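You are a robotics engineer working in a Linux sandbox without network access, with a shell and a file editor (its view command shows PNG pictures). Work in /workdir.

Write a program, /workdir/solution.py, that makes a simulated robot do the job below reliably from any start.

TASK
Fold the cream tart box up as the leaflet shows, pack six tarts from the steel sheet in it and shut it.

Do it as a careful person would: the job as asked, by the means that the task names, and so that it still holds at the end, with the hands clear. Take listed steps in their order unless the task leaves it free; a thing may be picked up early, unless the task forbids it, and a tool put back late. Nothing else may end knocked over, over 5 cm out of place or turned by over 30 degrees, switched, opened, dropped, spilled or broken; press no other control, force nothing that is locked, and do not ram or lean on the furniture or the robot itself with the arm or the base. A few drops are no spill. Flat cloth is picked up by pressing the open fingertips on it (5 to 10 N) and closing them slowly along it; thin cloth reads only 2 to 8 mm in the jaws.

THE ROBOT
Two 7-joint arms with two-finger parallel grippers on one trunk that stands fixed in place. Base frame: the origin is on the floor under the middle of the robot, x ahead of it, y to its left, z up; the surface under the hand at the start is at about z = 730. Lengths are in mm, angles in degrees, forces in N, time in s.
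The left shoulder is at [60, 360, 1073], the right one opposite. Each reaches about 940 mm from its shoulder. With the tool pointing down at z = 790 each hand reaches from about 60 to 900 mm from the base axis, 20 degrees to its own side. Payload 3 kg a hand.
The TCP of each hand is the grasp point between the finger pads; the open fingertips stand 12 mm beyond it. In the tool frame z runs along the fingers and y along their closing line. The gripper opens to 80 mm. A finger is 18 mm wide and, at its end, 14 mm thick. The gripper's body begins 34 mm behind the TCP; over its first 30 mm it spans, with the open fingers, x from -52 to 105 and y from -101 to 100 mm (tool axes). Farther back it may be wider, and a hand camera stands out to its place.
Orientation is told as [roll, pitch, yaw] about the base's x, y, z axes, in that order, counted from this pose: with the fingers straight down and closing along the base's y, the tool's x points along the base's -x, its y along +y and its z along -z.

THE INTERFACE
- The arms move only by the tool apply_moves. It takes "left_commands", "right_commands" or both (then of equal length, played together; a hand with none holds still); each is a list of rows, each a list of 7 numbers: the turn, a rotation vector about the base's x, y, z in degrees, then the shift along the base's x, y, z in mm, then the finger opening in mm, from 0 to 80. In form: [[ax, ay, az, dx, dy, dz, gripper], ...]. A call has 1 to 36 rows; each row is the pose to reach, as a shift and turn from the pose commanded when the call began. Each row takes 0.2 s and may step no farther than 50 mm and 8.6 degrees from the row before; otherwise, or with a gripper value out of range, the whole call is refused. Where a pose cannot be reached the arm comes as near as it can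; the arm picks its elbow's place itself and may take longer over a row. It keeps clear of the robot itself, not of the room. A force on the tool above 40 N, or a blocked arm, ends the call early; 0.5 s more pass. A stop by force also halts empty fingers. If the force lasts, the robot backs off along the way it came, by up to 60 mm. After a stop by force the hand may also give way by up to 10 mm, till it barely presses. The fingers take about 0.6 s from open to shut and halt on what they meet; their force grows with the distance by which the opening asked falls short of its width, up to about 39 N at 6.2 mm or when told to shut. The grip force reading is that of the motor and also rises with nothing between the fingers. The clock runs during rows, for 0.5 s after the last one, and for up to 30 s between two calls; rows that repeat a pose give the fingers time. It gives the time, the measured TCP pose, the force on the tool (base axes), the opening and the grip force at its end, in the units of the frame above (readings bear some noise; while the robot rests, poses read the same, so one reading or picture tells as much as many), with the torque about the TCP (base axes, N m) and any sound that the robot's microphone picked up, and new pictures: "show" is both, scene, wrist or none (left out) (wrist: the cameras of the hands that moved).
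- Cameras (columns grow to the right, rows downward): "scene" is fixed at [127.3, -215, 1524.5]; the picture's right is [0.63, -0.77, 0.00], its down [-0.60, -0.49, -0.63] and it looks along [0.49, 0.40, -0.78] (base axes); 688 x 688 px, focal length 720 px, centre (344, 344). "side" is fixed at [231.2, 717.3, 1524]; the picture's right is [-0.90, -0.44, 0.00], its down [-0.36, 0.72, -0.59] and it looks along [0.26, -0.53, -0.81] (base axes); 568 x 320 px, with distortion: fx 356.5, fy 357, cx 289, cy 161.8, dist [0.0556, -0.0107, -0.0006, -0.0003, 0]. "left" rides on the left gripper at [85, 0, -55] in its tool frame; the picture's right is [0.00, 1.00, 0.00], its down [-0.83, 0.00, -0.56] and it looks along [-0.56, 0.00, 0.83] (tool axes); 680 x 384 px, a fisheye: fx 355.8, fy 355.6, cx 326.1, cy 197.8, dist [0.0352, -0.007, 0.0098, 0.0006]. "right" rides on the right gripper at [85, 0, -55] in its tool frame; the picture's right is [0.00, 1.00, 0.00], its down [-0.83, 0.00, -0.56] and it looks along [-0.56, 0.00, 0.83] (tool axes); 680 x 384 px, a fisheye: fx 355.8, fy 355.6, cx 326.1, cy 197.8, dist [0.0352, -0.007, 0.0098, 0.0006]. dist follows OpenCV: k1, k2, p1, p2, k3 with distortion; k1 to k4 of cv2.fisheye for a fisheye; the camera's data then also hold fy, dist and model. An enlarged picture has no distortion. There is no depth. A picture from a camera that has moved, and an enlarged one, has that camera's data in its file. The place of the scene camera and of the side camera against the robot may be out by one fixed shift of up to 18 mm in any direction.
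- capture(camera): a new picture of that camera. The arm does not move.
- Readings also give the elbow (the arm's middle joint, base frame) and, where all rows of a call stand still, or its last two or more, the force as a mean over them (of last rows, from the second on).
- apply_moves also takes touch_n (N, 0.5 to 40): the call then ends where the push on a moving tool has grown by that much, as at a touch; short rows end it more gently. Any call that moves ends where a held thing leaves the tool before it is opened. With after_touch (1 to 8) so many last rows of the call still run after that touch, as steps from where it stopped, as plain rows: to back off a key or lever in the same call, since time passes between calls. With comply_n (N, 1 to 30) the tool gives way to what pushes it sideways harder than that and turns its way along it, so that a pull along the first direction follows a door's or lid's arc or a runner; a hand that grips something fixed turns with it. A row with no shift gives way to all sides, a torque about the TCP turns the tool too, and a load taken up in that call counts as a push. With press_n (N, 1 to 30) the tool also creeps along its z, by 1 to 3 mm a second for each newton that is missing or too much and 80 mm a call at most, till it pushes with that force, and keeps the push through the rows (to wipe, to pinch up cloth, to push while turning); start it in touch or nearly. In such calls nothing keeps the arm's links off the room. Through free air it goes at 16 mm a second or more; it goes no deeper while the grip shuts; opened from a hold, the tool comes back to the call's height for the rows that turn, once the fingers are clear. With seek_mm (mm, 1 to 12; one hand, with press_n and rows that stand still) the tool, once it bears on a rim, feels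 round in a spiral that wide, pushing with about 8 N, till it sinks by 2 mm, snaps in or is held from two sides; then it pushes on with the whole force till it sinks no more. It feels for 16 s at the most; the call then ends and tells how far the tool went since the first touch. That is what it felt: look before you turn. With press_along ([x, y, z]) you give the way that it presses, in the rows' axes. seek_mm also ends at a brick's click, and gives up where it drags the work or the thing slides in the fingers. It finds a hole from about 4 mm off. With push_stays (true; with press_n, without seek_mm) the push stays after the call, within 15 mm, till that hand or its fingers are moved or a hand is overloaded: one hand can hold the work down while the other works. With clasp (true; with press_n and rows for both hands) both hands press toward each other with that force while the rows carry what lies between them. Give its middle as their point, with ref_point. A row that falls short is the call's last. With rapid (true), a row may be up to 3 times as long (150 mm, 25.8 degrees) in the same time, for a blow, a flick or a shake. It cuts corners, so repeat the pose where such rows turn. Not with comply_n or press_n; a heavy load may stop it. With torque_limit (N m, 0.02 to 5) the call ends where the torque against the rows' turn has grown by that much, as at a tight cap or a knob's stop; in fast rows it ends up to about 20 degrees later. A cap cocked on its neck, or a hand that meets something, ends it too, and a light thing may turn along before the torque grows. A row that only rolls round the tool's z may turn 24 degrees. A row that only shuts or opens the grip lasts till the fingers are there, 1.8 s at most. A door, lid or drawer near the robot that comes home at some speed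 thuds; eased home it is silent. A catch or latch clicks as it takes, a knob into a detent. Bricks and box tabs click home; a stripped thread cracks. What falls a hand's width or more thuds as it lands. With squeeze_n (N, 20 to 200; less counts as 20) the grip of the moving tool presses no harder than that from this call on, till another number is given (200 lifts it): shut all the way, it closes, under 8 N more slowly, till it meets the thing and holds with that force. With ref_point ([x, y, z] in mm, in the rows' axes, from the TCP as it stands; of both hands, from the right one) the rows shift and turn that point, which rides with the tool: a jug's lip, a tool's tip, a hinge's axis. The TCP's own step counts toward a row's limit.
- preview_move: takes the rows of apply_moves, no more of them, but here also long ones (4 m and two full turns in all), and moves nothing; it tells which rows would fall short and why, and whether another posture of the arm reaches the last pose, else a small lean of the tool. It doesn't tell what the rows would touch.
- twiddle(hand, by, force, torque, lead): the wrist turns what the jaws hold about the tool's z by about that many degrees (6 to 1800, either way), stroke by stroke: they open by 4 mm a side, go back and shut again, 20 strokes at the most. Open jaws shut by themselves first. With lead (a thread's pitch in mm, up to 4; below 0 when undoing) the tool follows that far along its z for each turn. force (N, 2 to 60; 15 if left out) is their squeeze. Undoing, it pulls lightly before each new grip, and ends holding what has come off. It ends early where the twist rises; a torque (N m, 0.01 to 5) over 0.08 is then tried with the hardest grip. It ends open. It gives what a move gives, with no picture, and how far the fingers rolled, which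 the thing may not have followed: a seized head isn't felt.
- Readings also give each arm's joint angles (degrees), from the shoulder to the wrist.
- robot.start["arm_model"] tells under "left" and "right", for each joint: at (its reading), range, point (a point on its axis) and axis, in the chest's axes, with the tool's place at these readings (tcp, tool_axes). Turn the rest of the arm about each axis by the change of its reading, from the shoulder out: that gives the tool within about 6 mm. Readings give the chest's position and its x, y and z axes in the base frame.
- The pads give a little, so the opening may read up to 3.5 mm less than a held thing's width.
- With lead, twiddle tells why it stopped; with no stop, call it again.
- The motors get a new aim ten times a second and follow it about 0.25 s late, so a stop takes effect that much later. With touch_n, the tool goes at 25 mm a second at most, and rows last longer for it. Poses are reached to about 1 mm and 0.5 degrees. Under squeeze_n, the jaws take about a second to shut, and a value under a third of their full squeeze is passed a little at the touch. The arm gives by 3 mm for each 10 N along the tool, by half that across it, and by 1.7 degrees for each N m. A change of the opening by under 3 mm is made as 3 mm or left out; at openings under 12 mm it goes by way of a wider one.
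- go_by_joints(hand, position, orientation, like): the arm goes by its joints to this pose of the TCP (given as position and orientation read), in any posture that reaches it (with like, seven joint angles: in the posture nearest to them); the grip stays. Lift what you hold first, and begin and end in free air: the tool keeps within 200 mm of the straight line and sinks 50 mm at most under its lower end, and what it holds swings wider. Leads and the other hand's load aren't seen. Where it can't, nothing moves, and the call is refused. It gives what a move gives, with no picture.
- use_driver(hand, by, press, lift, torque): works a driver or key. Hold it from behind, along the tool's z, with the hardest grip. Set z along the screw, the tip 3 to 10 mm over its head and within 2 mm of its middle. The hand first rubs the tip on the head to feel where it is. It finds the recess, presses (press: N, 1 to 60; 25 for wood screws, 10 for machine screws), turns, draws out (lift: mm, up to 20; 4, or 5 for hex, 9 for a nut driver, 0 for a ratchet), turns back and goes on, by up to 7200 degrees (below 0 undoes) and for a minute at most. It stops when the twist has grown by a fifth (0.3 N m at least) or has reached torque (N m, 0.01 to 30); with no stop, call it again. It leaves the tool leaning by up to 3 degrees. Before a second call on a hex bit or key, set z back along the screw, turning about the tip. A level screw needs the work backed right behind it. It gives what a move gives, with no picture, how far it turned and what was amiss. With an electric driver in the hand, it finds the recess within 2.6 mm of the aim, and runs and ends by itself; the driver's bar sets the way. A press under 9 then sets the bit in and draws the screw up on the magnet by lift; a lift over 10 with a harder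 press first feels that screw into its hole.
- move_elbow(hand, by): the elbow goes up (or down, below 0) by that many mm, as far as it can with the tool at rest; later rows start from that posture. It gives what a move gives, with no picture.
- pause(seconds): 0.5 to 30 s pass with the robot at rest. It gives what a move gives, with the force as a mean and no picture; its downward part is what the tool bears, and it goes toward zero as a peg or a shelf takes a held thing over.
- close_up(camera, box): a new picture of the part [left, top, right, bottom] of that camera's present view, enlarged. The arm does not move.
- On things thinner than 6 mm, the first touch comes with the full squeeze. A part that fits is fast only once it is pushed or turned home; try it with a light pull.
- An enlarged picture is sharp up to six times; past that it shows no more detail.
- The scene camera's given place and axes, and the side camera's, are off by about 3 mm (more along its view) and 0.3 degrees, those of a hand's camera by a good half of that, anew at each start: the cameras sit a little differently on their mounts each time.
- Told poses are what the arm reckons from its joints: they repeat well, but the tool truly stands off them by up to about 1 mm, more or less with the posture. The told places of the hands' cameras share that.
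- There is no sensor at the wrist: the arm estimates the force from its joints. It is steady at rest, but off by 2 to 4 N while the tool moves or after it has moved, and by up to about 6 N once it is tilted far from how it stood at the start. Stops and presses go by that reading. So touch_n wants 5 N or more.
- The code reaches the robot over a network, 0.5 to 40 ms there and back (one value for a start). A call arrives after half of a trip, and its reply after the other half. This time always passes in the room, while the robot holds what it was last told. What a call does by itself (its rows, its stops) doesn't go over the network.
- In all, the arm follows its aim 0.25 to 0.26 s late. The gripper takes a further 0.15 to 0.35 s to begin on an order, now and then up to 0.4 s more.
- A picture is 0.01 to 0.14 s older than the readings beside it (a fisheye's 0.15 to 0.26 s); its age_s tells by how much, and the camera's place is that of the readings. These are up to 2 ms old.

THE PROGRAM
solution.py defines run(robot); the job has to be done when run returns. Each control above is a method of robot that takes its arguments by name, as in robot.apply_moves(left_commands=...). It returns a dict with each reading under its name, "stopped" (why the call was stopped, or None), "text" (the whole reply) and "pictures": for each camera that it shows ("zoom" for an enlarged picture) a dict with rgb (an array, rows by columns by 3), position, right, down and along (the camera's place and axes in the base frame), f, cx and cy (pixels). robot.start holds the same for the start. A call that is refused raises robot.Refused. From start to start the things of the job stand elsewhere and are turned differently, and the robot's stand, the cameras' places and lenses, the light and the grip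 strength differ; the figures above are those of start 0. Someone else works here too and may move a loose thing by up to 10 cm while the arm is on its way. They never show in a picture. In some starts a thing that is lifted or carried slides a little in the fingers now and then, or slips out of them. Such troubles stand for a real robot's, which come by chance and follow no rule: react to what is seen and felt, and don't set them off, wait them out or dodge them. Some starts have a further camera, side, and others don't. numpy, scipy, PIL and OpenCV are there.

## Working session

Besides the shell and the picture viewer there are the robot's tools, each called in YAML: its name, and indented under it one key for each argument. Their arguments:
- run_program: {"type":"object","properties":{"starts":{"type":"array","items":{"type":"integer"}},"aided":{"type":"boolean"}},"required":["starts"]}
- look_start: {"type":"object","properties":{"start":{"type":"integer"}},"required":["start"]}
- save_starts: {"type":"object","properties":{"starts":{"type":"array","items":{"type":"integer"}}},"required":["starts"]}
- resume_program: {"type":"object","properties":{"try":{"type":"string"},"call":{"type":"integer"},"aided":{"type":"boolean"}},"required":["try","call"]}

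Start 0 reads:
time: 0.0
left_position: [467.8, 322.7, 1047.1]
left_orientation: [0.0, -0.1, 0.0]
left_contact_force: [0.0, 0.0, 0.0]
left_ft_torque: [0.0, 0.0, 0.0]
left_finger_gap: 80.1
left_finger_force: 0.0
left_joint angles: [2.7, -22.5, 2.4, 145.9, 1.1, 56.5, 4.4]
left_elbow: [15.0, 358.9, 1396.0]
right_position: [614.0, -162.2, 977.5]
right_orientation: [0.1, 0.0, -0.1]
right_contact_force: [0.0, 0.0, 0.0]
right_ft_torque: [0.0, 0.0, 0.0]
right_finger_gap: 80.1
right_finger_force: 0.1
right_joint angles: [14.6, 12.8, 5.2, 116.4, -1.4, 50.8, 20.7]
right_elbow: [203.1, -315.0, 1363.0]
chest position: [0.0, -0.3, 1073.0]
chest axes: [[1.0, 0.0004, 0.0], [-0.0004, 1.0, 0.0], [0.0, 0.0, 1.0]]
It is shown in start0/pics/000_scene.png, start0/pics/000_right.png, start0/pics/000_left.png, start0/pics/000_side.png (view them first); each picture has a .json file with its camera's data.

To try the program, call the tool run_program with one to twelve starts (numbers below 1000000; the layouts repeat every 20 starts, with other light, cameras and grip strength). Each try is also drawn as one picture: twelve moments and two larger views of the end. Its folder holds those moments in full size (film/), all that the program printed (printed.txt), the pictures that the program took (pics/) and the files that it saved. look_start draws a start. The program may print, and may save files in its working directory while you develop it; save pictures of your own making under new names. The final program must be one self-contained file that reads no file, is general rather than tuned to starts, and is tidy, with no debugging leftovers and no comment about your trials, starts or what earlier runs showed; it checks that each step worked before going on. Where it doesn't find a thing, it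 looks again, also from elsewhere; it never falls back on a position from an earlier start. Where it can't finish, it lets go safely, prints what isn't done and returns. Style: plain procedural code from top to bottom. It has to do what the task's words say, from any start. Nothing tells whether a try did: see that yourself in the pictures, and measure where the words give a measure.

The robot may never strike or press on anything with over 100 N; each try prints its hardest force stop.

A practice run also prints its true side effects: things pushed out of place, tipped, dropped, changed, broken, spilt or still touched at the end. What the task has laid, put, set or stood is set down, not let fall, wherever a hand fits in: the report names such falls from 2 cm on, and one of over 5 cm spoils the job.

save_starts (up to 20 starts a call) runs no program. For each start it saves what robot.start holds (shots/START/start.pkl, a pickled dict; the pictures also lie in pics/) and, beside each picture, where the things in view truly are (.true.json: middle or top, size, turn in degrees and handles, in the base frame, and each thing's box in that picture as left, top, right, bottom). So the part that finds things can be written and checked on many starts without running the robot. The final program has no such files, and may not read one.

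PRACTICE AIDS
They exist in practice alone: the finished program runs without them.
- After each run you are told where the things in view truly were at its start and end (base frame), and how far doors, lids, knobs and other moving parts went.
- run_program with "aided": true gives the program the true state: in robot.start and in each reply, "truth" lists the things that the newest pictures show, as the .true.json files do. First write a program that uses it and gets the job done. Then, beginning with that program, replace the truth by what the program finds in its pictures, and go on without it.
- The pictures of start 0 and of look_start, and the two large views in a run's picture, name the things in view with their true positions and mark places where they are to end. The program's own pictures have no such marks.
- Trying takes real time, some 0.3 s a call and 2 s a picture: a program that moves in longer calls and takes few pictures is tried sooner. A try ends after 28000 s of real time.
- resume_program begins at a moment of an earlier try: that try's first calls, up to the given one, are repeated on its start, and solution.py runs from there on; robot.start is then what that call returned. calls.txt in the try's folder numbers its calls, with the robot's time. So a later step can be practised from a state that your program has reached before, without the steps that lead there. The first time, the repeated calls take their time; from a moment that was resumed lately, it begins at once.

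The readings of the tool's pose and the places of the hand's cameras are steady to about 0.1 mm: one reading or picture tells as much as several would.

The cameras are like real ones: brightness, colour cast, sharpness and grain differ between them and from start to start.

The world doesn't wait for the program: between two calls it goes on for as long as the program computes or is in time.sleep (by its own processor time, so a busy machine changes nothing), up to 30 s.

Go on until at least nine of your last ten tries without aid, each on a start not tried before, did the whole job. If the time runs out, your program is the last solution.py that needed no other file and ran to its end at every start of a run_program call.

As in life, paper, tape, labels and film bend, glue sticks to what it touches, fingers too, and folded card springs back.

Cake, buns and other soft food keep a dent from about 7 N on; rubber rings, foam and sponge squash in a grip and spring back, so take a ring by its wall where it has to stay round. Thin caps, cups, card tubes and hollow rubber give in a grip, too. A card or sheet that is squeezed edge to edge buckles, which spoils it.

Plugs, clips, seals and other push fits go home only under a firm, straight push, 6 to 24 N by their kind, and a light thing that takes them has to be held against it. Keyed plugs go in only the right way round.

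```bash
cd /workdir; ls -laR . | head -50; cat start0/pics/*.json; nproc; free -g; python3 -c "import cv2, numpy, scipy; print(cv2.__version__, numpy.__version__, scipy.__version__)"
```

```text
.:
total 16
drwxr-xr-x  4 agent agent 4096 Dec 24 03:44 .
drwxr-xr-x 22 root  root  4096 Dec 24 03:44 ..
drwxr-xr-x  2 agent agent 4096 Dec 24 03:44 pics
drwxr-xr-x  3 agent agent 4096 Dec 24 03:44 start0

./pics:
total 8
drwxr-xr-x 2 agent agent 4096 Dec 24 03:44 .
drwxr-xr-x 4 agent agent 4096 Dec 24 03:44 ..

./start0:
total 12
drwxr-xr-x 3 agent agent 4096 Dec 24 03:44 .
drwxr-xr-x 4 agent agent 4096 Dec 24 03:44 ..
drwxr-xr-x 2 agent agent 4096 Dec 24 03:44 pics

./start0/pics:
total 1620
drwxr-xr-x 2 agent agent   4096 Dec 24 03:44 .
drwxr-xr-x 3 agent agent   4096 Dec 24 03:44 ..
-rw-r--r-- 1 agent agent    267 Jan  1  1970 000_left.json
-rw-r--r-- 1 agent agent 371141 Jan  1  1970 000_left.png
-rw-r--r-- 1 agent agent    269 Jan  1  1970 000_right.json
-rw-r--r-- 1 agent agent 328989 Jan  1  1970 000_right.png
-rw-r--r-- 1 agent agent    197 Jan  1  1970 000_scene.json
-rw-r--r-- 1 agent agent 631762 Jan  1  1970 000_scene.png
-rw-r--r-- 1 agent agent    276 Jan  1  1970 000_side.json
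-rw-r--r-- 1 agent agent 293552 Jan  1  1970 000_side.png
{"position": [383.0, 323.2, 1101.0], "right": [-0.002, 1.0, 0.0009], "down": [0.8257, 0.0011, 0.5642], "along": [0.5642, 0.0018, -0.8257], "f": 355.8, "cx": 326.1, "cy": 197.8, "fy": 355.6, "dist": [0.0352, -0.007, 0.0098, 0.0006], "model": "fisheye", "age_s": 0.191}{"position": [529.1, -161.9, 1032.2], "right": [0.0016, 1.0, 0.0028], "down": [0.8263, -0.0029, 0.5634], "along": [0.5634, 0.0015, -0.8263], "f": 355.8, "cx": 326.1, "cy": 197.8, "fy": 355.6, "dist": [0.0352, -0.007, 0.0098, 0.0006], "model": "fisheye", "age_s": 0.226}{"position": [127.3, -215.0, 1524.5], "right": [0.6349, -0.7726, 0.0], "down": [-0.5997, -0.4928, -0.6304], "along": [0.4871, 0.4003, -0.7762], "f": 719.5, "cx": 344.0, "cy": 344.0, "age_s": 0.048}{"position": [231.2, 717.3, 1524.0], "right": [-0.8964, -0.4433, 0.0], "down": [-0.3579, 0.7236, -0.5902], "along": [0.2616, -0.529, -0.8073], "f": 356.5, "cx": 289.0, "cy": 161.8, "fy": 357.0, "dist": [0.0556, -0.0107, -0.0006, -0.0003, 0], "model": "radial", "age_s": 0.059}2
               total        used        free      shared  buff/cache   available
Mem:               3           0           3           0           0           3
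Swap:              0           0           0
4.12.0 2.3.5 1.16.1
```

View /workdir/start0/pics/000_scene.png

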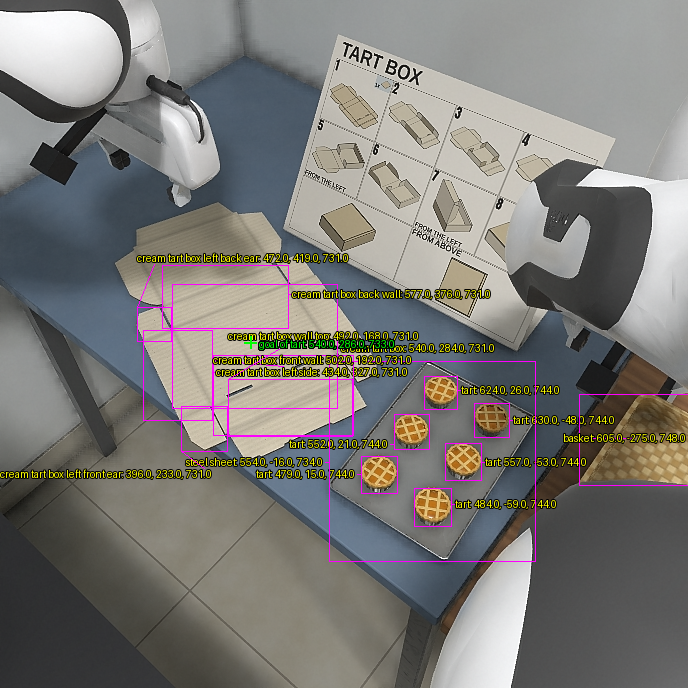

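View /workdir/start0/pics/000_right.png

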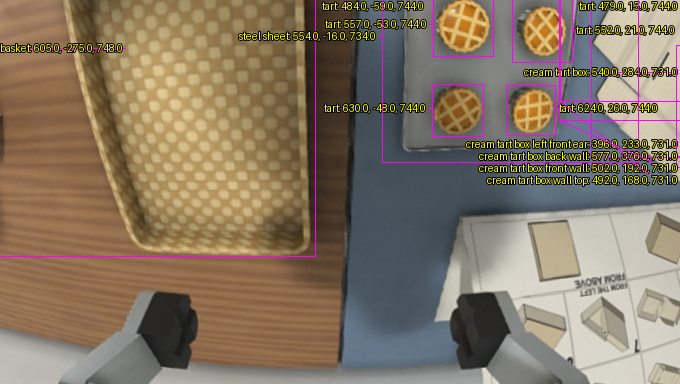

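View /workdir/start0/pics/000_left.png

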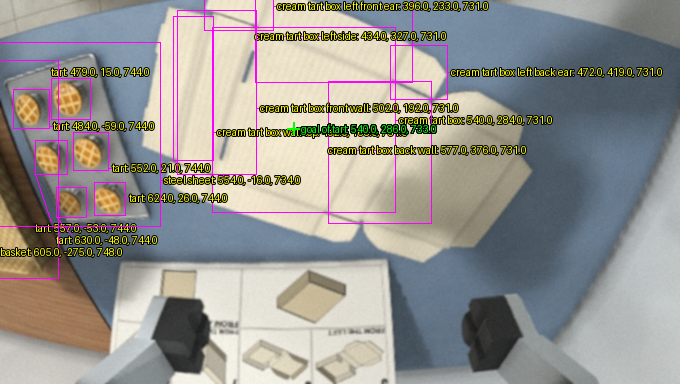

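View /workdir/start0/pics/000_side.png

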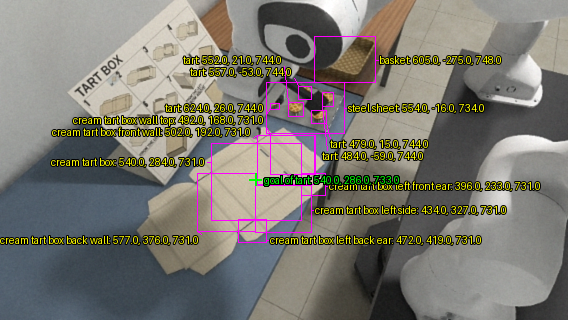

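save_starts:
  starts: [0,1,2,3,4,5,6,7,8,9,10,11,12,13,14,15,16,17,18,19]

```text
shots/0: start.pkl, pics/000_scene.true.json, pics/000_right.true.json, pics/000_left.true.json, pics/000_side.true.json
shots/1: start.pkl, pics/000_scene.true.json, pics/000_right.true.json, pics/000_left.true.json, pics/000_side.true.json
shots/2: start.pkl, pics/000_scene.true.json, pics/000_right.true.json, pics/000_left.true.json, pics/000_side.true.json
shots/3: start.pkl, pics/000_scene.true.json, pics/000_right.true.json, pics/000_left.true.json, pics/000_side.true.json
shots/4: start.pkl, pics/000_scene.true.json, pics/000_right.true.json, pics/000_left.true.json, pics/000_side.true.json
shots/5: start.pkl, pics/000_scene.true.json, pics/000_right.true.json, pics/000_left.true.json, pics/000_side.true.json
shots/6: start.pkl, pics/000_scene.true.json, pics/000_right.true.json, pics/000_left.true.json, pics/000_side.true.json
shots/7: start.pkl, pics/000_scene.true.json, pics/000_right.true.json, pics/000_left.true.json, pics/000_side.true.json
shots/8: start.pkl, pics/000_scene.true.json, pics/000_right.true.json, pics/000_left.true.json, pics/000_side.true.json
shots/9: start.pkl, pics/000_scene.true.json, pics/000_right.true.json, pics/000_left.true.json, pics/000_side.true.json
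shots/10: start.pkl, pics/000_scene.true.json, pics/000_right.true.json, pics/000_left.true.json, pics/000_side.true.json
shots/11: start.pkl, pics/000_scene.true.json, pics/000_right.true.json, pics/000_left.true.json, pics/000_side.true.json
shots/12: start.pkl, pics/000_scene.true.json, pics/000_right.true.json, pics/000_left.true.json, pics/000_side.true.json
shots/13: start.pkl, pics/000_scene.true.json, pics/000_right.true.json, pics/000_left.true.json, pics/000_side.true.json
shots/14: start.pkl, pics/000_scene.true.json, pics/000_right.true.json, pics/000_left.true.json, pics/000_side.true.json
shots/15: start.pkl, pics/000_scene.true.json, pics/000_right.true.json, pics/000_left.true.json, pics/000_side.true.json
shots/16: start.pkl, pics/000_scene.true.json, pics/000_right.true.json, pics/000_left.true.json, pics/000_side.true.json
shots/17: start.pkl, pics/000_scene.true.json, pics/000_right.true.json, pics/000_left.true.json, pics/000_side.true.json
shots/18: start.pkl, pics/000_scene.true.json, pics/000_right.true.json, pics/000_left.true.json, pics/000_side.true.json
shots/19: start.pkl, pics/000_scene.true.json, pics/000_right.true.json, pics/000_left.true.json, pics/000_side.true.json
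```

```bash
cd /workdir; cat > solution.py <<'EOF'
import numpy as np
from PIL import Image
def run(robot):
    print({k:v for k,v in robot.start.items() if k not in('pictures',)})
    r=robot.apply_moves(right_commands=[[0,0,0,-20*i,-25*i,10*i,80] for i in range(1,9)],show='scene')
    print(r['text'])
    for i,b in enumerate([[280,30,620,370],[320,50,440,170],[400,80,520,200],[490,110,610,230],[295,115,415,235],[400,150,520,270],[470,180,590,300],[290,180,410,300],[400,220,520,340],[100,180,400,480]]):
        r=robot.close_up(camera='scene',box=b)
        print(r['text'])
EOF
```

```text
(no output)
```

run_program:
  starts: [0]
  aided: true

```text
start 0: the program ran to its end; ended at 2 s after 11 calls; force stops 0; side effects: none; picture: runs/002_start0/film.png
truly, at the start (base frame, mm): cream tart box middle [540.0, 284.0, 731.0], turned -22.0 degrees; tart middle [479.0, 15.0, 744.0], turned 94.0 degrees; cream tart box inside top [540.0, 286.0, 733.0], turned -22.0 degrees; tart middle [557.0, -53.0, 744.0], turned 169.0 degrees; tart middle [484.0, -59.0, 744.0], turned 119.0 degrees; tart middle [630.0, -48.0, 744.0], turned -141.0 degrees; tart middle [624.0, 26.0, 744.0], turned -166.0 degrees; tart middle [552.0, 21.0, 744.0], turned 144.0 degrees; basket middle [605.0, -275.0, 748.0], turned -90.0 degrees; steel sheet middle [554.0, -16.0, 734.0], turned -86.0 degrees; cream tart box left side middle [434.0, 327.0, 731.0], turned to 0.0 degrees (shut 90.0, open 0.0); cream tart box left back ear middle [472.0, 419.0, 731.0], turned to 0.0 degrees (shut 90.0, open 0.0); cream tart box left front ear middle [396.0, 233.0, 731.0], turned to -0.0 degrees (shut 90.0, open 0.0); cream tart box back wall middle [577.0, 376.0, 731.0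], turned to -0.0 degrees (shut 90.0, open 0.0); cream tart box front wall middle [502.0, 192.0, 731.0], turned to -0.0 degrees (shut 90.0, open 0.0); cream tart box wall top middle [492.0, 168.0, 731.0], turned to -0.0 degrees (shut 90.0, open 0.0)
truly, at the end (base frame, mm): cream tart box middle [540.0, 284.0, 731.0], turned -22.0 degrees; tart middle [479.0, 15.0, 744.0], turned 94.0 degrees; cream tart box inside top [540.0, 286.0, 733.0], turned -22.0 degrees; tart middle [557.0, -53.0, 744.0], turned 169.0 degrees; tart middle [484.0, -59.0, 744.0], turned 119.0 degrees; tart middle [630.0, -48.0, 744.0], turned -141.0 degrees; tart middle [624.0, 26.0, 744.0], turned -166.0 degrees; tart middle [552.0, 21.0, 744.0], turned 144.0 degrees; cream tart box left side middle [434.0, 327.0, 731.0], turned to 0.0 degrees (shut 90.0, open 0.0); cream tart box left back ear middle [472.0, 419.0, 731.0], turned to 0.0 degrees (shut 90.0, open 0.0); cream tart box left front ear middle [396.0, 233.0, 731.0], turned to -0.0 degrees (shut 90.0, open 0.0); cream tart box back wall middle [577.0, 376.0, 731.0], turned to -0.0 degrees (shut 90.0, open 0.0); cream tart box front wall middle [502.0, 192.0, 731.0], turned to -0.0 degrees (shut 90.0, open 0.0); cream tart box wall top middle [492.0, 168.0, 731.0], turned to -0.0 degrees (shut 90.0, open 0.0); cream tart box inner wall middle [483.0, 145.0, 731.0], turned to 0.0 degrees (shut 90.0, open 0.0); basket middle [605.0, -275.0, 748.0], turned -90.0 degrees
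truly, parts that move: cream tart box left side turns from 90 (shut) to 0 (open) degrees: 0 at the start, 0 to 0 on the way, 0 at the end; cream tart box left back ear turns from 90 (shut) to 0 (open) degrees: 0 at the start, 0 to 0 on the way, 0 at the end; cream tart box left front ear turns from 90 (shut) to 0 (open) degrees: -0 at the start, -0 to -0 on the way, -0 at the end; cream tart box back wall turns from 90 (shut) to 0 (open) degrees: -0 at the start, -0 to -0 on the way, -0 at the end; cream tart box front wall turns from 90 (shut) to 0 (open) degrees: -0 at the start, -0 to -0 on the way, -0 at the end; cream tart box wall top turns from 90 (shut) to 0 (open) degrees: -0 at the start, -0 to -0 on the way, -0 at the end; cream tart box inner wall turns from 90 (shut) to 0 (open) degrees: 0 at the start, 0 to 0 on the way, 0 at the end
0, 119.0]], 'point': [[60.0, 360.0, 0.0], [60.0, 360.0, 0.0], [-60.9, 365.8, 291.9], [15.0, 358.7, 323.5], [379.9, 329.3, 181.2], [379.9, 329.3, 181.2], [467.8, 322.6, 74.3]], 'axis': [[0.0, 0.0, -1.0], [0.0477, 0.9989, 0.0], [0.3826, -0.0183, -0.9237], [0.0866, 0.9961, 0.0161], [-0.8328, 0.0635, 0.55], [0.0761, 0.9971, 0.0002], [-0.0017, -0.0001, 1.0]], 'slides': [False, False, False, False, False, False, False], 'tcp': [468.0, 322.6, -25.7], 'tool_axes': [[-1.0, -0.0005, -0.0017], [-0.0005, 1.0, 0.0001], [0.0017, 0.0001, -1.0]]}, 'right': {'at': [14.65, 12.79, 5.17, 116.42, -1.37, 50.79, 20.71], 'range': [[-164.0, 164.0], [-99.0, 99.0], [-164.0, 164.0], [6.0, 174.0], [-164.0, 164.0], [-33.0, 179.0], [-209.0, 119.0]], 'point': [[60.0, -360.0, 0.0], [60.0, -360.0, 0.0], [127.7, -342.3, 308.2], [203.3, -314.9, 290.0], [531.5, -193.7, 111.5], [531.5, -193.7, 111.5], [614.0, -162.6, 4.6]], 'axis': [[0.0, 0.0, 1.0], [-0.2528, 0.9675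, 0.0], [0.2141, 0.056, 0.9752], [-0.3368, 0.9414, 0.0199], [0.7259, 0.273, -0.6313], [-0.351, 0.9364, 0.0014], [0.0007, 0.0017, -1.0]], 'slides': [False, False, False, False, False, False, False], 'tcp': [614.1, -162.4, -95.4], 'tool_axes': [[-1.0, 0.0028, -0.0007], [0.0028, 1.0, 0.0017], [0.0007, 0.0017, -1.0]]}}}
time: 2.1
left_position: [468.1, 322.7, 1047.0]
left_orientation: [0.0, -0.1, 0.1]
left_contact_force: [0.5, -0.4, 0.2]
left_ft_torque: [0.02, -0.01, -0.16]
left_finger_gap: 80.1
left_finger_force: 0.1
left_joint angles: [2.7, -22.5, 2.4, 145.9, 1.1, 56.6, 4.4]
left_elbow: [15.0, 358.9, 1396.0]
right_position: [453.5, -362.7, 1057.9]
right_orientation: [0.4, -0.2, -0.1]
right_contact_force: [0.5, 0.8, 0.0]
right_ft_torque: [-0.07, 0.05, -0.09]
right_finger_gap: 80.1
right_finger_force: 0.1
right_joint angles: [4.6, -26.5, -4.9, 147.6, -2.1, 58.7, 1.4]
right_elbow: [-7.0, -371.9, 1392.1]
right joints allow a turn about the tool's z of: [170.0, -260.0]
chest position: [0.2, -0.2, 1073.0]
chest axes: [[1.0, -0.0001, -0.0002], [0.0001, 1.0, -0.0001], [0.0002, 0.0001, 1.0]]
2.02 times; it has an f, cx and cy of its own
5.73 times; it has an f, cx and cy of its own
5.73 times; it has an f, cx and cy of its own
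5.73 times; it has an f, cx and cy of its own
5.73 times; it has an f, cx and cy of its own
5.73 times; it has an f, cx and cy of its own
5.73 times; it has an f, cx and cy of its own
5.73 times; it has an f, cx and cy of its own
5.73 times; it has an f, cx and cy of its own
2.29 times; it has an f, cx and cy of its own
```

```bash
cd /workdir; ls -R runs | head -80; cat runs/002_start0/calls.txt; cat shots/0/pics/000_scene.true.json; head -c 3000 runs/002_start0/printed.txt
```

```text
runs:
002_start0

runs/002_start0:
calls.txt
film
film.png
pics
printed.txt
solution.py

runs/002_start0/film:
00_0s.png
01_0s.png
02_0s.png
03_2s.png
04_2s.png
05_2s.png
06_2s.png
07_2s.png
08_2s.png
09_2s.png
10_2s.png
11_2s.png

runs/002_start0/pics:
000_left.json
000_left.png
000_right.json
000_right.png
000_scene.json
000_scene.png
000_side.json
000_side.png
001_scene.json
001_scene.png
002_zoom.json
002_zoom.png
003_zoom.json
003_zoom.png
004_zoom.json
004_zoom.png
005_zoom.json
005_zoom.png
006_zoom.json
006_zoom.png
007_zoom.json
007_zoom.png
008_zoom.json
008_zoom.png
009_zoom.json
009_zoom.png
010_zoom.json
010_zoom.png
011_zoom.json
011_zoom.png
1 2.1 s apply_moves
2 2.1 s close_up
3 2.2 s close_up
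4 2.2 s close_up
5 2.2 s close_up
6 2.2 s close_up
7 2.2 s close_up
8 2.2 s close_up
9 2.2 s close_up
10 2.2 s close_up
11 2.3 s close_up
{"time_s": 0.0, "things": [{"name": "cream tart box", "centre": [540.0, 284.0, 731.0], "size": [183.0, 153.0, 3.0], "yaw": -22.0, "tilt": 0, "foot_top_z": [730.0, 733.0], "box": [172, 284, 337, 408]}, {"name": "tart", "centre": [479.0, 15.0, 744.0], "size": [42.0, 42.0, 20.0], "yaw": 94.0, "tilt": 0, "foot_top_z": [734.0, 754.0], "box": [361, 456, 397, 493]}, {"name": "cream tart box inside", "top": [540.0, 286.0, 733.0], "size": [156.0, 116.0], "yaw": -22.0}, {"name": "tart", "centre": [557.0, -53.0, 744.0], "size": [42.0, 42.0, 20.0], "yaw": 169.0, "tilt": 0, "foot_top_z": [734.0, 754.0], "box": [445, 443, 481, 480]}, {"name": "tart", "centre": [484.0, -59.0, 744.0], "size": [42.0, 42.0, 20.0], "yaw": 119.0, "tilt": 0, "foot_top_z": [734.0, 754.0], "box": [414, 488, 451, 526]}, {"name": "tart", "centre": [630.0, -48.0, 744.0], "size": [42.0, 42.0, 20.0], "yaw": -141.0, "tilt": 0, "foot_top_z": [734.0, 754.0], "box": [474, 403, 509, 437]}, {"name": "tart", "centre": [624.0, 26.0, 744.0], "size": [42.0, 42.0, 20.0], "yaw": -166.0, "tilt": 0, "foot_top_z": [734.0, 754.0], "box": [424, 376, 457, 409]}, {"name": "tart", "centre": [552.0, 21.0, 744.0], "size": [42.0, 42.0, 20.0], "yaw": 144.0, "tilt": 0, "foot_top_z": [734.0, 754.0], "box": [394, 414, 429, 449]}, {"name": "basket", "centre": [605.0, -275.0, 748.0], "size": [190.0, 345.0, 36.0], "yaw": -90.0, "tilt": 0, "foot_top_z": [730.0, 766.0], "box": [579, 394, 688, 485]}, {"name": "steel sheet", "centre": [554.0, -16.0, 734.0], "size": [165.0, 235.0, 8.0], "yaw": -86.0, "tilt": 0, "foot_top_z": [730.0, 738.0], "box": [329, 361, 535, 561]}, {"name": "cream tart box left side", "centre":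 [434.0, 327.0, 731.0], "moves": "turns", "axis": [0.38, 0.93, 0.0], "pivot": [455.0, 319.0, 731.0], "now": 0.0, "shut_open": [90.0, 0.0], "box": [143, 330, 212, 420]}, {"name": "cream tart box left back ear", "centre": [472.0, 419.0, 731.0], "handles": [[487.0, 433.0, 731.0]], "moves": "turns", "axis": [0.93, -0.38, 0.0], "pivot": [461.0, 395.0, 731.0], "now": 0.0, "shut_open": [90.0, 0.0], "box": [137, 307, 171, 341]}, {"name": "cream tart box left front ear", "centre": [396.0, 233.0, 731.0], "handles": [[396.0, 209.0, 731.0]], "moves": "turns", "axis": [-0.93, 0.38, 0.0], "pivot": [406.0, 260.0, 731.0], "now": -0.0, "shut_open": [90.0, 0.0], "box": [181, 406, 227, 451]}, {"name": "cream tart box back wall", "centre": [577.0, 376.0, 731.0], "moves": "turns", "axis": [0.93, -0.38, 0.0], "pivot": [569.0, 355.0, 731.0], "now": -0.0, "shut_open": [90.0, 0.0], "box": [162, 265, 288, 328]}, {"name": "cream tart box front wall", "centre": [502.0, 192.0, 731.0], "moves": "turns", "axis": [-0.93, 0.38, 0.0], "pivot": [511.0, 213.0, 731.0], "now": -0.0, "shut_open": [90.0, 0.0], "box": [213, 355, 353, 435]}, {"name": "cream tart box wall top", "centre": [492.0, 168.0, 731.0], "moves": "turns", "axis": [-0.93, 0.38, 0.0], "pivot": [494.0, 172.0, 731.0], "now": -0.0, "shut_open": [90.0, 0.0], "box": [228, 379, 352, 436]}]}{'stopped': None, 'text': 'time: 0.0\nleft_position: [467.8, 322.7, 1047.1]\nleft_orientation: [0.0, -0.1, 0.0]\nleft_contact_force: [0.0, 0.0, 0.0]\nleft_ft_torque: [0.0, 0.0, 0.0]\nleft_finger_gap: 80.1\nleft_finger_force: 0.0\nleft_joint angles: [2.7, -22.5, 2.4, 145.9, 1.1, 56.5, 4.4]\nleft_elbow: [15.0, 358.9, 1396.0]\nright_position: [614.0, -162.2, 977.5]\nright_orientation: [0.1, 0.0, -0.1]\nright_contact_force: [0.0, 0.0, 0.0]\nright_ft_torque: [0.0, 0.0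, 0.0]\nright_finger_gap: 80.1\nright_finger_force: 0.1\nright_joint angles: [14.6, 12.8, 5.2, 116.4, -1.4, 50.8, 20.7]\nright_elbow: [203.1, -315.0, 1363.0]\nchest position: [0.0, -0.3, 1073.0]\nchest axes: [[1.0, 0.0004, 0.0], [-0.0004, 1.0, 0.0], [0.0, 0.0, 1.0]]', 'time': 0.0, 'left_position': [467.8, 322.7, 1047.1], 'left_orientation': [0.0, -0.1, 0.0], 'left_contact_force': [0.0, 0.0, 0.0], 'left_ft_torque': [0.0, 0.0, 0.0], 'left_finger_gap': 80.1, 'left_finger_force': 0.0, 'left_joint angles': [2.7, -22.5, 2.4, 145.9, 1.1, 56.5, 4.4], 'left_elbow': [15.0, 358.9, 1396.0], 'right_position': [614.0, -162.2, 977.5], 'right_orientation': [0.1, 0.0, -0.1], 'right_contact_force': [0.0, 0.0, 0.0], 'right_ft_torque': [0.0, 0.0, 0.0], 'right_finger_gap': 80.1, 'right_finger_force': 0.1, 'right_joint angles': [14.6, 12.8, 5.2, 116.4, -1.4, 50.8, 20.7], 'right_elbow': [203.1, -315.0, 1363.0], 'chest position': [0.0, -0.3, 1073.0], 'chest axes': [[1.0, 0.0004, 0.0], [-0.0004, 1.0, 0.0], [0.0, 0.0, 1.0]], 'truth': [{'name': 'cream tart box', 'centre': [540.0, 284.0, 731.0], 'size': [183.0, 153.0, 3.0], 'yaw': -22.0, 'tilt': 0, 'foot_top_z': [730.0, 733.0]}, {'name': 'tart', 'centre': [479.0, 15.0, 744.0], 'size': [42.0, 42.0, 20.0], 'yaw': 94.0, 'tilt': 0, 'foot_top_z': [734.0, 754.0]}, {'name': 'cream tart box inside', 'top': [540.0, 286.0, 733.0], 'size': [156.0, 116.0], 'yaw': -22.0}, {'name': 'tart', 'centre': [557.0, -53.0, 744.0], 'size': [42.0, 42.0, 20.0], 'yaw': 169.0, 'tilt': 0, 'foot_top_z': [734.0, 754.0]}, {'name': 'tart', 'centre': [484.0, -59.0, 744.0], 'size': [42.0, 42.0, 20.0], 'yaw': 119.0, 'tilt': 0, 'foot_top_z': [734.0, 754.0]}, {'name': 'tart', 'centre': [630.0, -48.0, 744.0], 'size': [42.0, 42.0, 20.0], 'yaw': -141.0, 'tilt': 0, 'foot_top_z': [734.0, 754.0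]}, {'name': 'tart', 'centre': [624.0, 26.0, 744.0], 'size': [42.0, 42.0, 20.0], 'yaw': -166.0, 'tilt': 0, 'foot_top_z': [734.0, 754.0]}, {'name': 'tart', 'centre': [552.0, 21.0, 744.0], 'size': [42.0, 42.0, 20.0], 'yaw': 144.0, 'tilt': 0, 'foot_top_z': [734.0, 754.0]}, {'name': 'basket', 'centre': [605.0, -275.0, 748.0], 'size': [190.0, 345.0, 36.0], 'yaw': -90.0, 'tilt': 0, 'foot_top_z': [730.0, 766.0]}, {'name': 'steel sheet', 'centre': [554.0, -16.0, 734.0], 'size': [165.0, 235.0, 8.0], 'yaw': -86.0, 'tilt': 0, 'foot_top_z': [730.0, 738.0]}, {'name': 'cream tart box left side', 'centre': [434.0, 327.0, 731.0], 'moves': 'turns', 'axis': [0.38, 0.93, 0.0], 'pivot': [455.0, 319.0, 731.0], 'now': 0.0, 'shut_open': [90.0
```

View /workdir/runs/002_start0/pics/002_zoom.png

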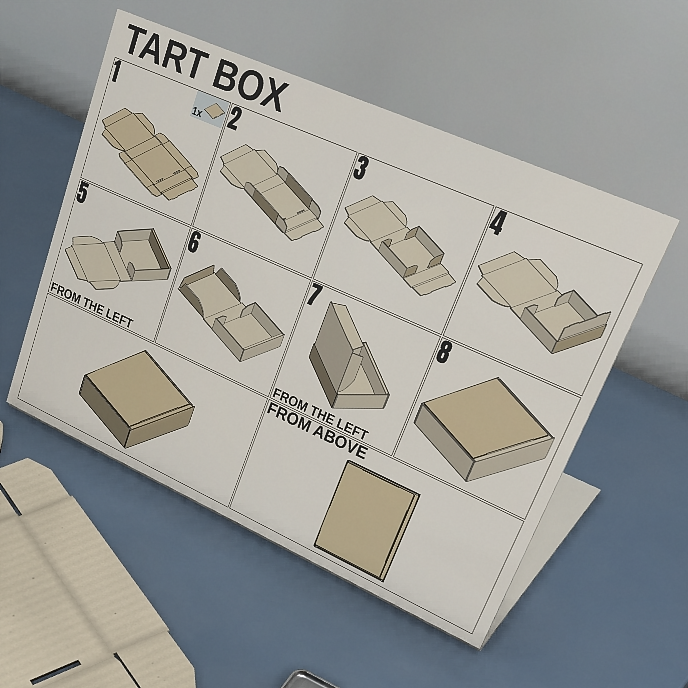

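View /workdir/runs/002_start0/pics/011_zoom.png

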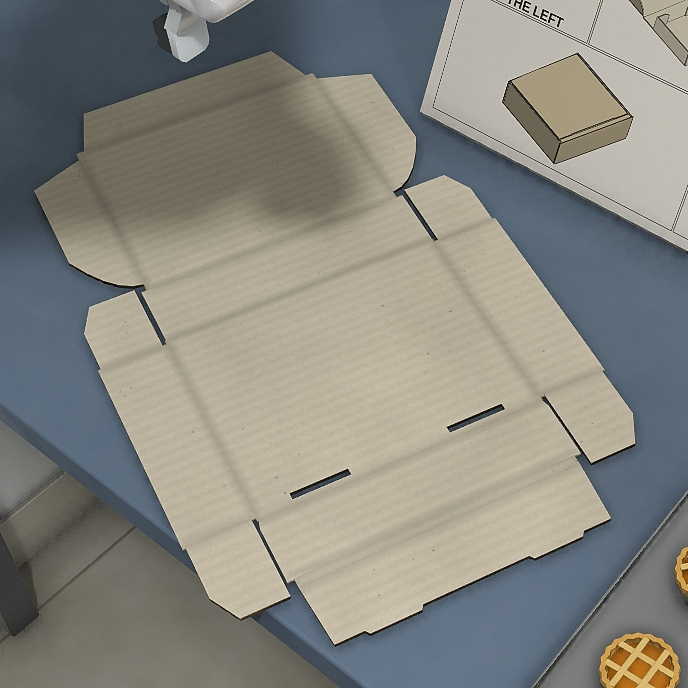

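```bash
cd /workdir; cat > solution.py <<'EOF'
import numpy as np
def run(robot):
    r=robot.apply_moves(right_commands=[[0,0,0,-20*i,-25*i,10*i,80] for i in range(1,9)],left_commands=[[0,0,0,-20*i,20*i,10*i,80] for i in range(1,9)],show='scene')
    k=340/688
    for (cx,cy) in [(150,155),(270,190),(400,245),(545,305),(118,260),(232,312),(347,355),(485,428),(135,398),(367,520)]:
        x=280+cx*k;y=30+cy*k
        r=robot.close_up(camera='scene',box=[int(x-45),int(y-45),int(x+45),int(y+45)])
        print(r['text'])
EOF
```

```text
(no output)
```

run_program:
  starts: [0]

```text
start 0: the program ran to its end; ended at 2 s after 11 calls; force stops 0; side effects: none; picture: runs/003_start0/film.png
truly, at the start (base frame, mm): cream tart box middle [540.0, 284.0, 731.0], turned -22.0 degrees; tart middle [479.0, 15.0, 744.0], turned 94.0 degrees; cream tart box inside top [540.0, 286.0, 733.0], turned -22.0 degrees; tart middle [557.0, -53.0, 744.0], turned 169.0 degrees; tart middle [484.0, -59.0, 744.0], turned 119.0 degrees; tart middle [630.0, -48.0, 744.0], turned -141.0 degrees; tart middle [624.0, 26.0, 744.0], turned -166.0 degrees; tart middle [552.0, 21.0, 744.0], turned 144.0 degrees; basket middle [605.0, -275.0, 748.0], turned -90.0 degrees; steel sheet middle [554.0, -16.0, 734.0], turned -86.0 degrees; cream tart box left side middle [434.0, 327.0, 731.0], turned to 0.0 degrees (shut 90.0, open 0.0); cream tart box left back ear middle [472.0, 419.0, 731.0], turned to 0.0 degrees (shut 90.0, open 0.0); cream tart box left front ear middle [396.0, 233.0, 731.0], turned to -0.0 degrees (shut 90.0, open 0.0); cream tart box back wall middle [577.0, 376.0, 731.0], turned to -0.0 degrees (shut 90.0, open 0.0); cream tart box front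 wall middle [502.0, 192.0, 731.0], turned to -0.0 degrees (shut 90.0, open 0.0); cream tart box wall top middle [492.0, 168.0, 731.0], turned to -0.0 degrees (shut 90.0, open 0.0)
truly, at the end (base frame, mm): cream tart box middle [540.0, 284.0, 731.0], turned -22.0 degrees; tart middle [479.0, 15.0, 744.0], turned 94.0 degrees; cream tart box inside top [540.0, 286.0, 733.0], turned -22.0 degrees; tart middle [557.0, -53.0, 744.0], turned 169.0 degrees; tart middle [484.0, -59.0, 744.0], turned 119.0 degrees; tart middle [630.0, -48.0, 744.0], turned -141.0 degrees; tart middle [624.0, 26.0, 744.0], turned -166.0 degrees; tart middle [552.0, 21.0, 744.0], turned 144.0 degrees; basket middle [605.0, -275.0, 748.0], turned -90.0 degrees; cream tart box left back ear middle [472.0, 419.0, 731.0], turned to 0.0 degrees (shut 90.0, open 0.0); cream tart box left side middle [434.0, 327.0, 731.0], turned to 0.0 degrees (shut 90.0, open 0.0); cream tart box left lid wing middle [518.0, 505.0, 731.0], turned to 0.0 degrees (shut 90.0, open 0.0)
truly, parts that move: cream tart box left side turns from 90 (shut) to 0 (open) degrees: 0 at the start, 0 to 0 on the way, 0 at the end; cream tart box left back ear turns from 90 (shut) to 0 (open) degrees: 0 at the start, 0 to 0 on the way, 0 at the end; cream tart box left front ear turns from 90 (shut) to 0 (open) degrees: -0 at the start, -0 to -0 on the way, -0 at the end; cream tart box back wall turns from 90 (shut) to 0 (open) degrees: -0 at the start, -0 to -0 on the way, -0 at the end; cream tart box front wall turns from 90 (shut) to 0 (open) degrees: -0 at the start, -0 to -0 on the way, -0 at the end; cream tart box wall top turns from 90 (shut) to 0 (open) degrees: -0 at the start, -0 to -0 on the way, -0 at the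 end; cream tart box left lid wing turns from 90 (shut) to 0 (open) degrees: 0 at the start, 0 to 0 on the way, 0 at the end
7.64 times; it has an f, cx and cy of its own
7.64 times; it has an f, cx and cy of its own
7.64 times; it has an f, cx and cy of its own
7.64 times; it has an f, cx and cy of its own
7.64 times; it has an f, cx and cy of its own
7.64 times; it has an f, cx and cy of its own
7.64 times; it has an f, cx and cy of its own
7.64 times; it has an f, cx and cy of its own
7.64 times; it has an f, cx and cy of its own
7.64 times; it has an f, cx and cy of its own
```

```bash
cd /workdir; python3 -c "
from PIL import Image
ims=[Image.open('runs/003_start0/pics/%03d_zoom.png'%i) for i in range(2,12)]
for k,sel in enumerate([(0,1,2,3),(4,5,6,7)]):
    W=Image.new('RGB',(1376,1376))
    for j,i in enumerate(sel): W.paste(ims[i],((j%2)*688,(j//2)*688))
    W.save('pics/leaf%d.png'%k)
"
```

```text
(no output)
```

View /workdir/pics/leaf0.png

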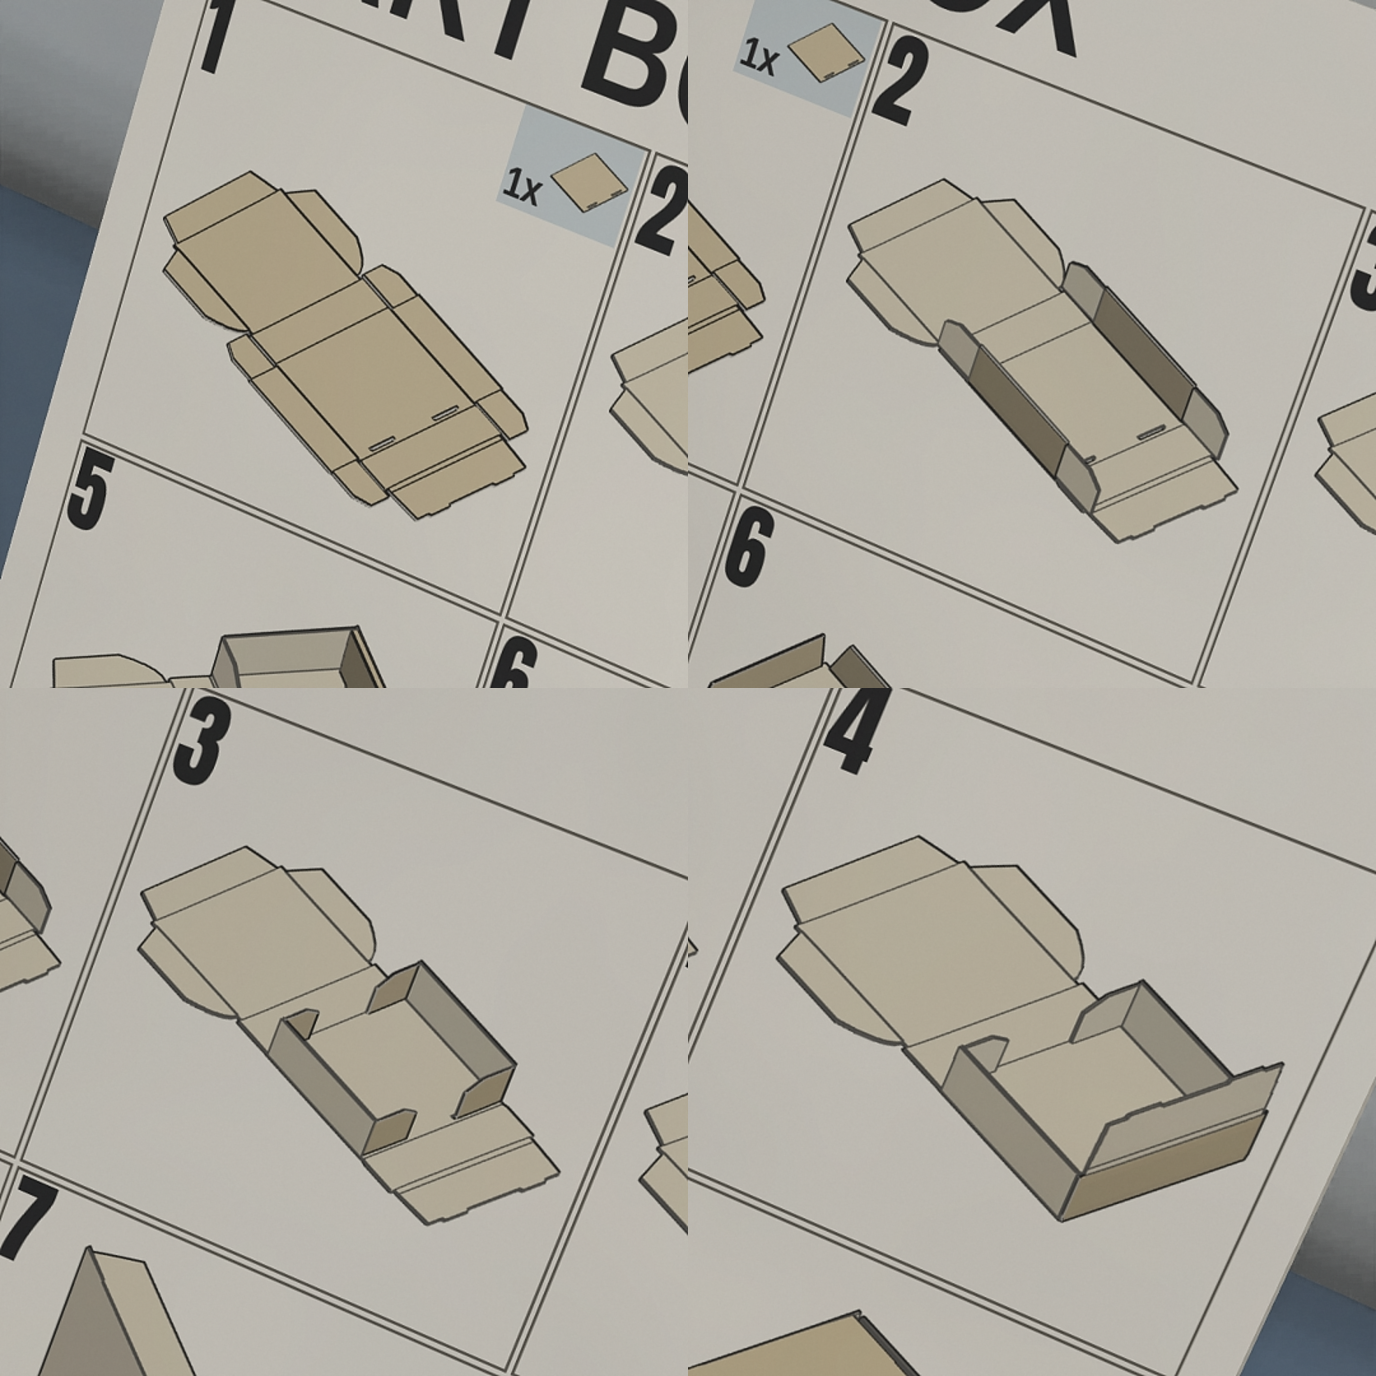

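View /workdir/pics/leaf1.png

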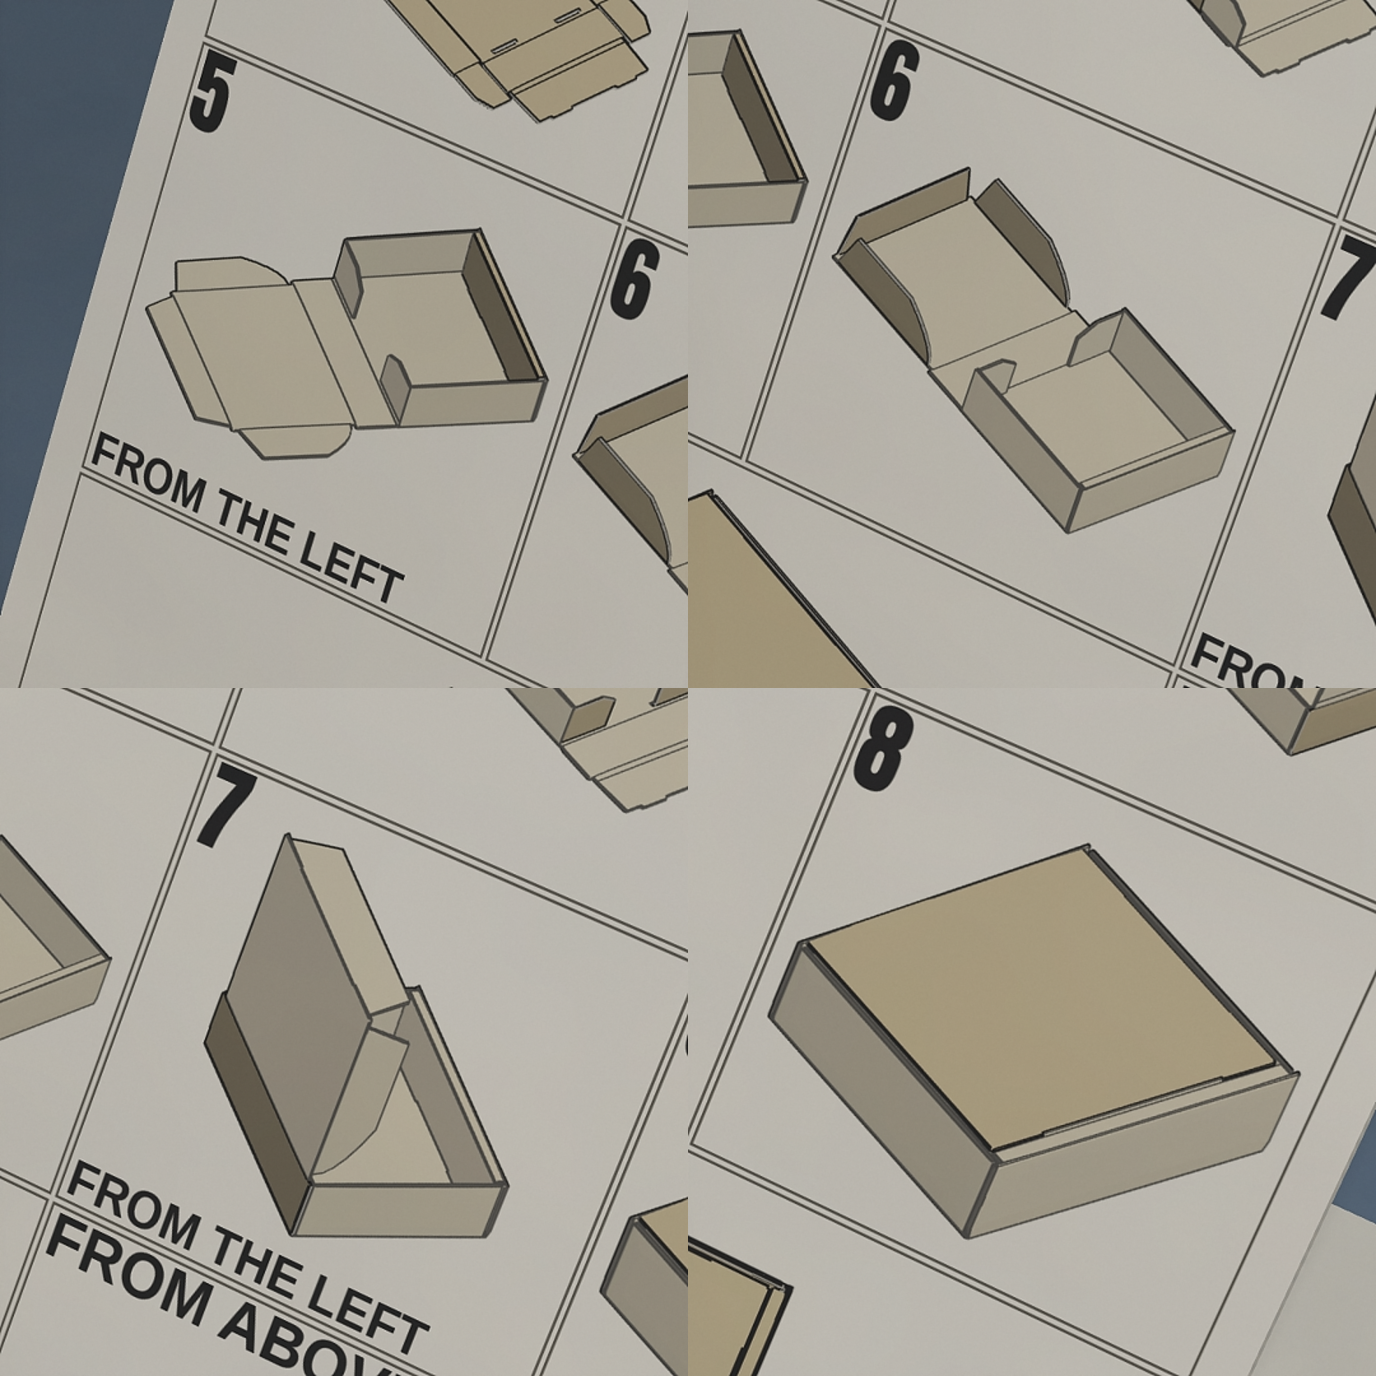

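```bash
cd /workdir; python3 -c "
from PIL import Image
import json,pickle,numpy as np
for k in range(2):
    W=Image.new('RGB',(4*460,3*460))
    for j in range(10):
        i=k*10+j
        W.paste(Image.open('shots/%d/pics/000_scene.png'%i).resize((460,460)),((j%4)*460,(j//4)*460))
    W.save('pics/all%d.png'%k)
for i in range(20):
    s=pickle.load(open('shots/%d/start.pkl'%i,'rb'))
    T={}
    for c in s['pictures']:
        for t in json.load(open('shots/%d/pics/000_%s.true.json'%(i,c)))['things']:
            T.setdefault(t['name'],[])
            if t.get('centre') not in [u.get('centre') for u in T[t['name']]]: T[t['name']].append(t)
    b=T['cream tart box'][0]; sh=T['steel sheet'][0]
    print(i,b['centre'],b['size'],b['yaw'],T['cream tart box inside'][0]['size'],'sheet',sh['centre'],sh['size'],sh['yaw'],len(T['tart']),T['tart'][0]['size'],[n for n in T if 'box' not in n and n not in('tart','steel sheet')],s['left_position'],s['right_position'],s['chest position'],s['pictures']['scene']['position'],list(s['pictures']))
"
```

```text
0 [540.0, 284.0, 731.0] [183.0, 153.0, 3.0] -22.0 [156.0, 116.0] sheet [554.0, -16.0, 734.0] [165.0, 235.0, 8.0] -86.0 6 [42.0, 42.0, 20.0] ['basket'] [467.8, 322.7, 1047.1] [614.0, -162.2, 977.5] [0.0, -0.3, 1073.0] [ 127.3 -215.  1524.5] ['scene', 'right', 'left', 'side']Traceback (most recent call last):
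  File "<string>", line 17, in <module>
    b=T['cream tart box'][0]; sh=T['steel sheet'][0]
                                 ~^^^^^^^^^^^^^^^
KeyError: 'steel sheet'
```

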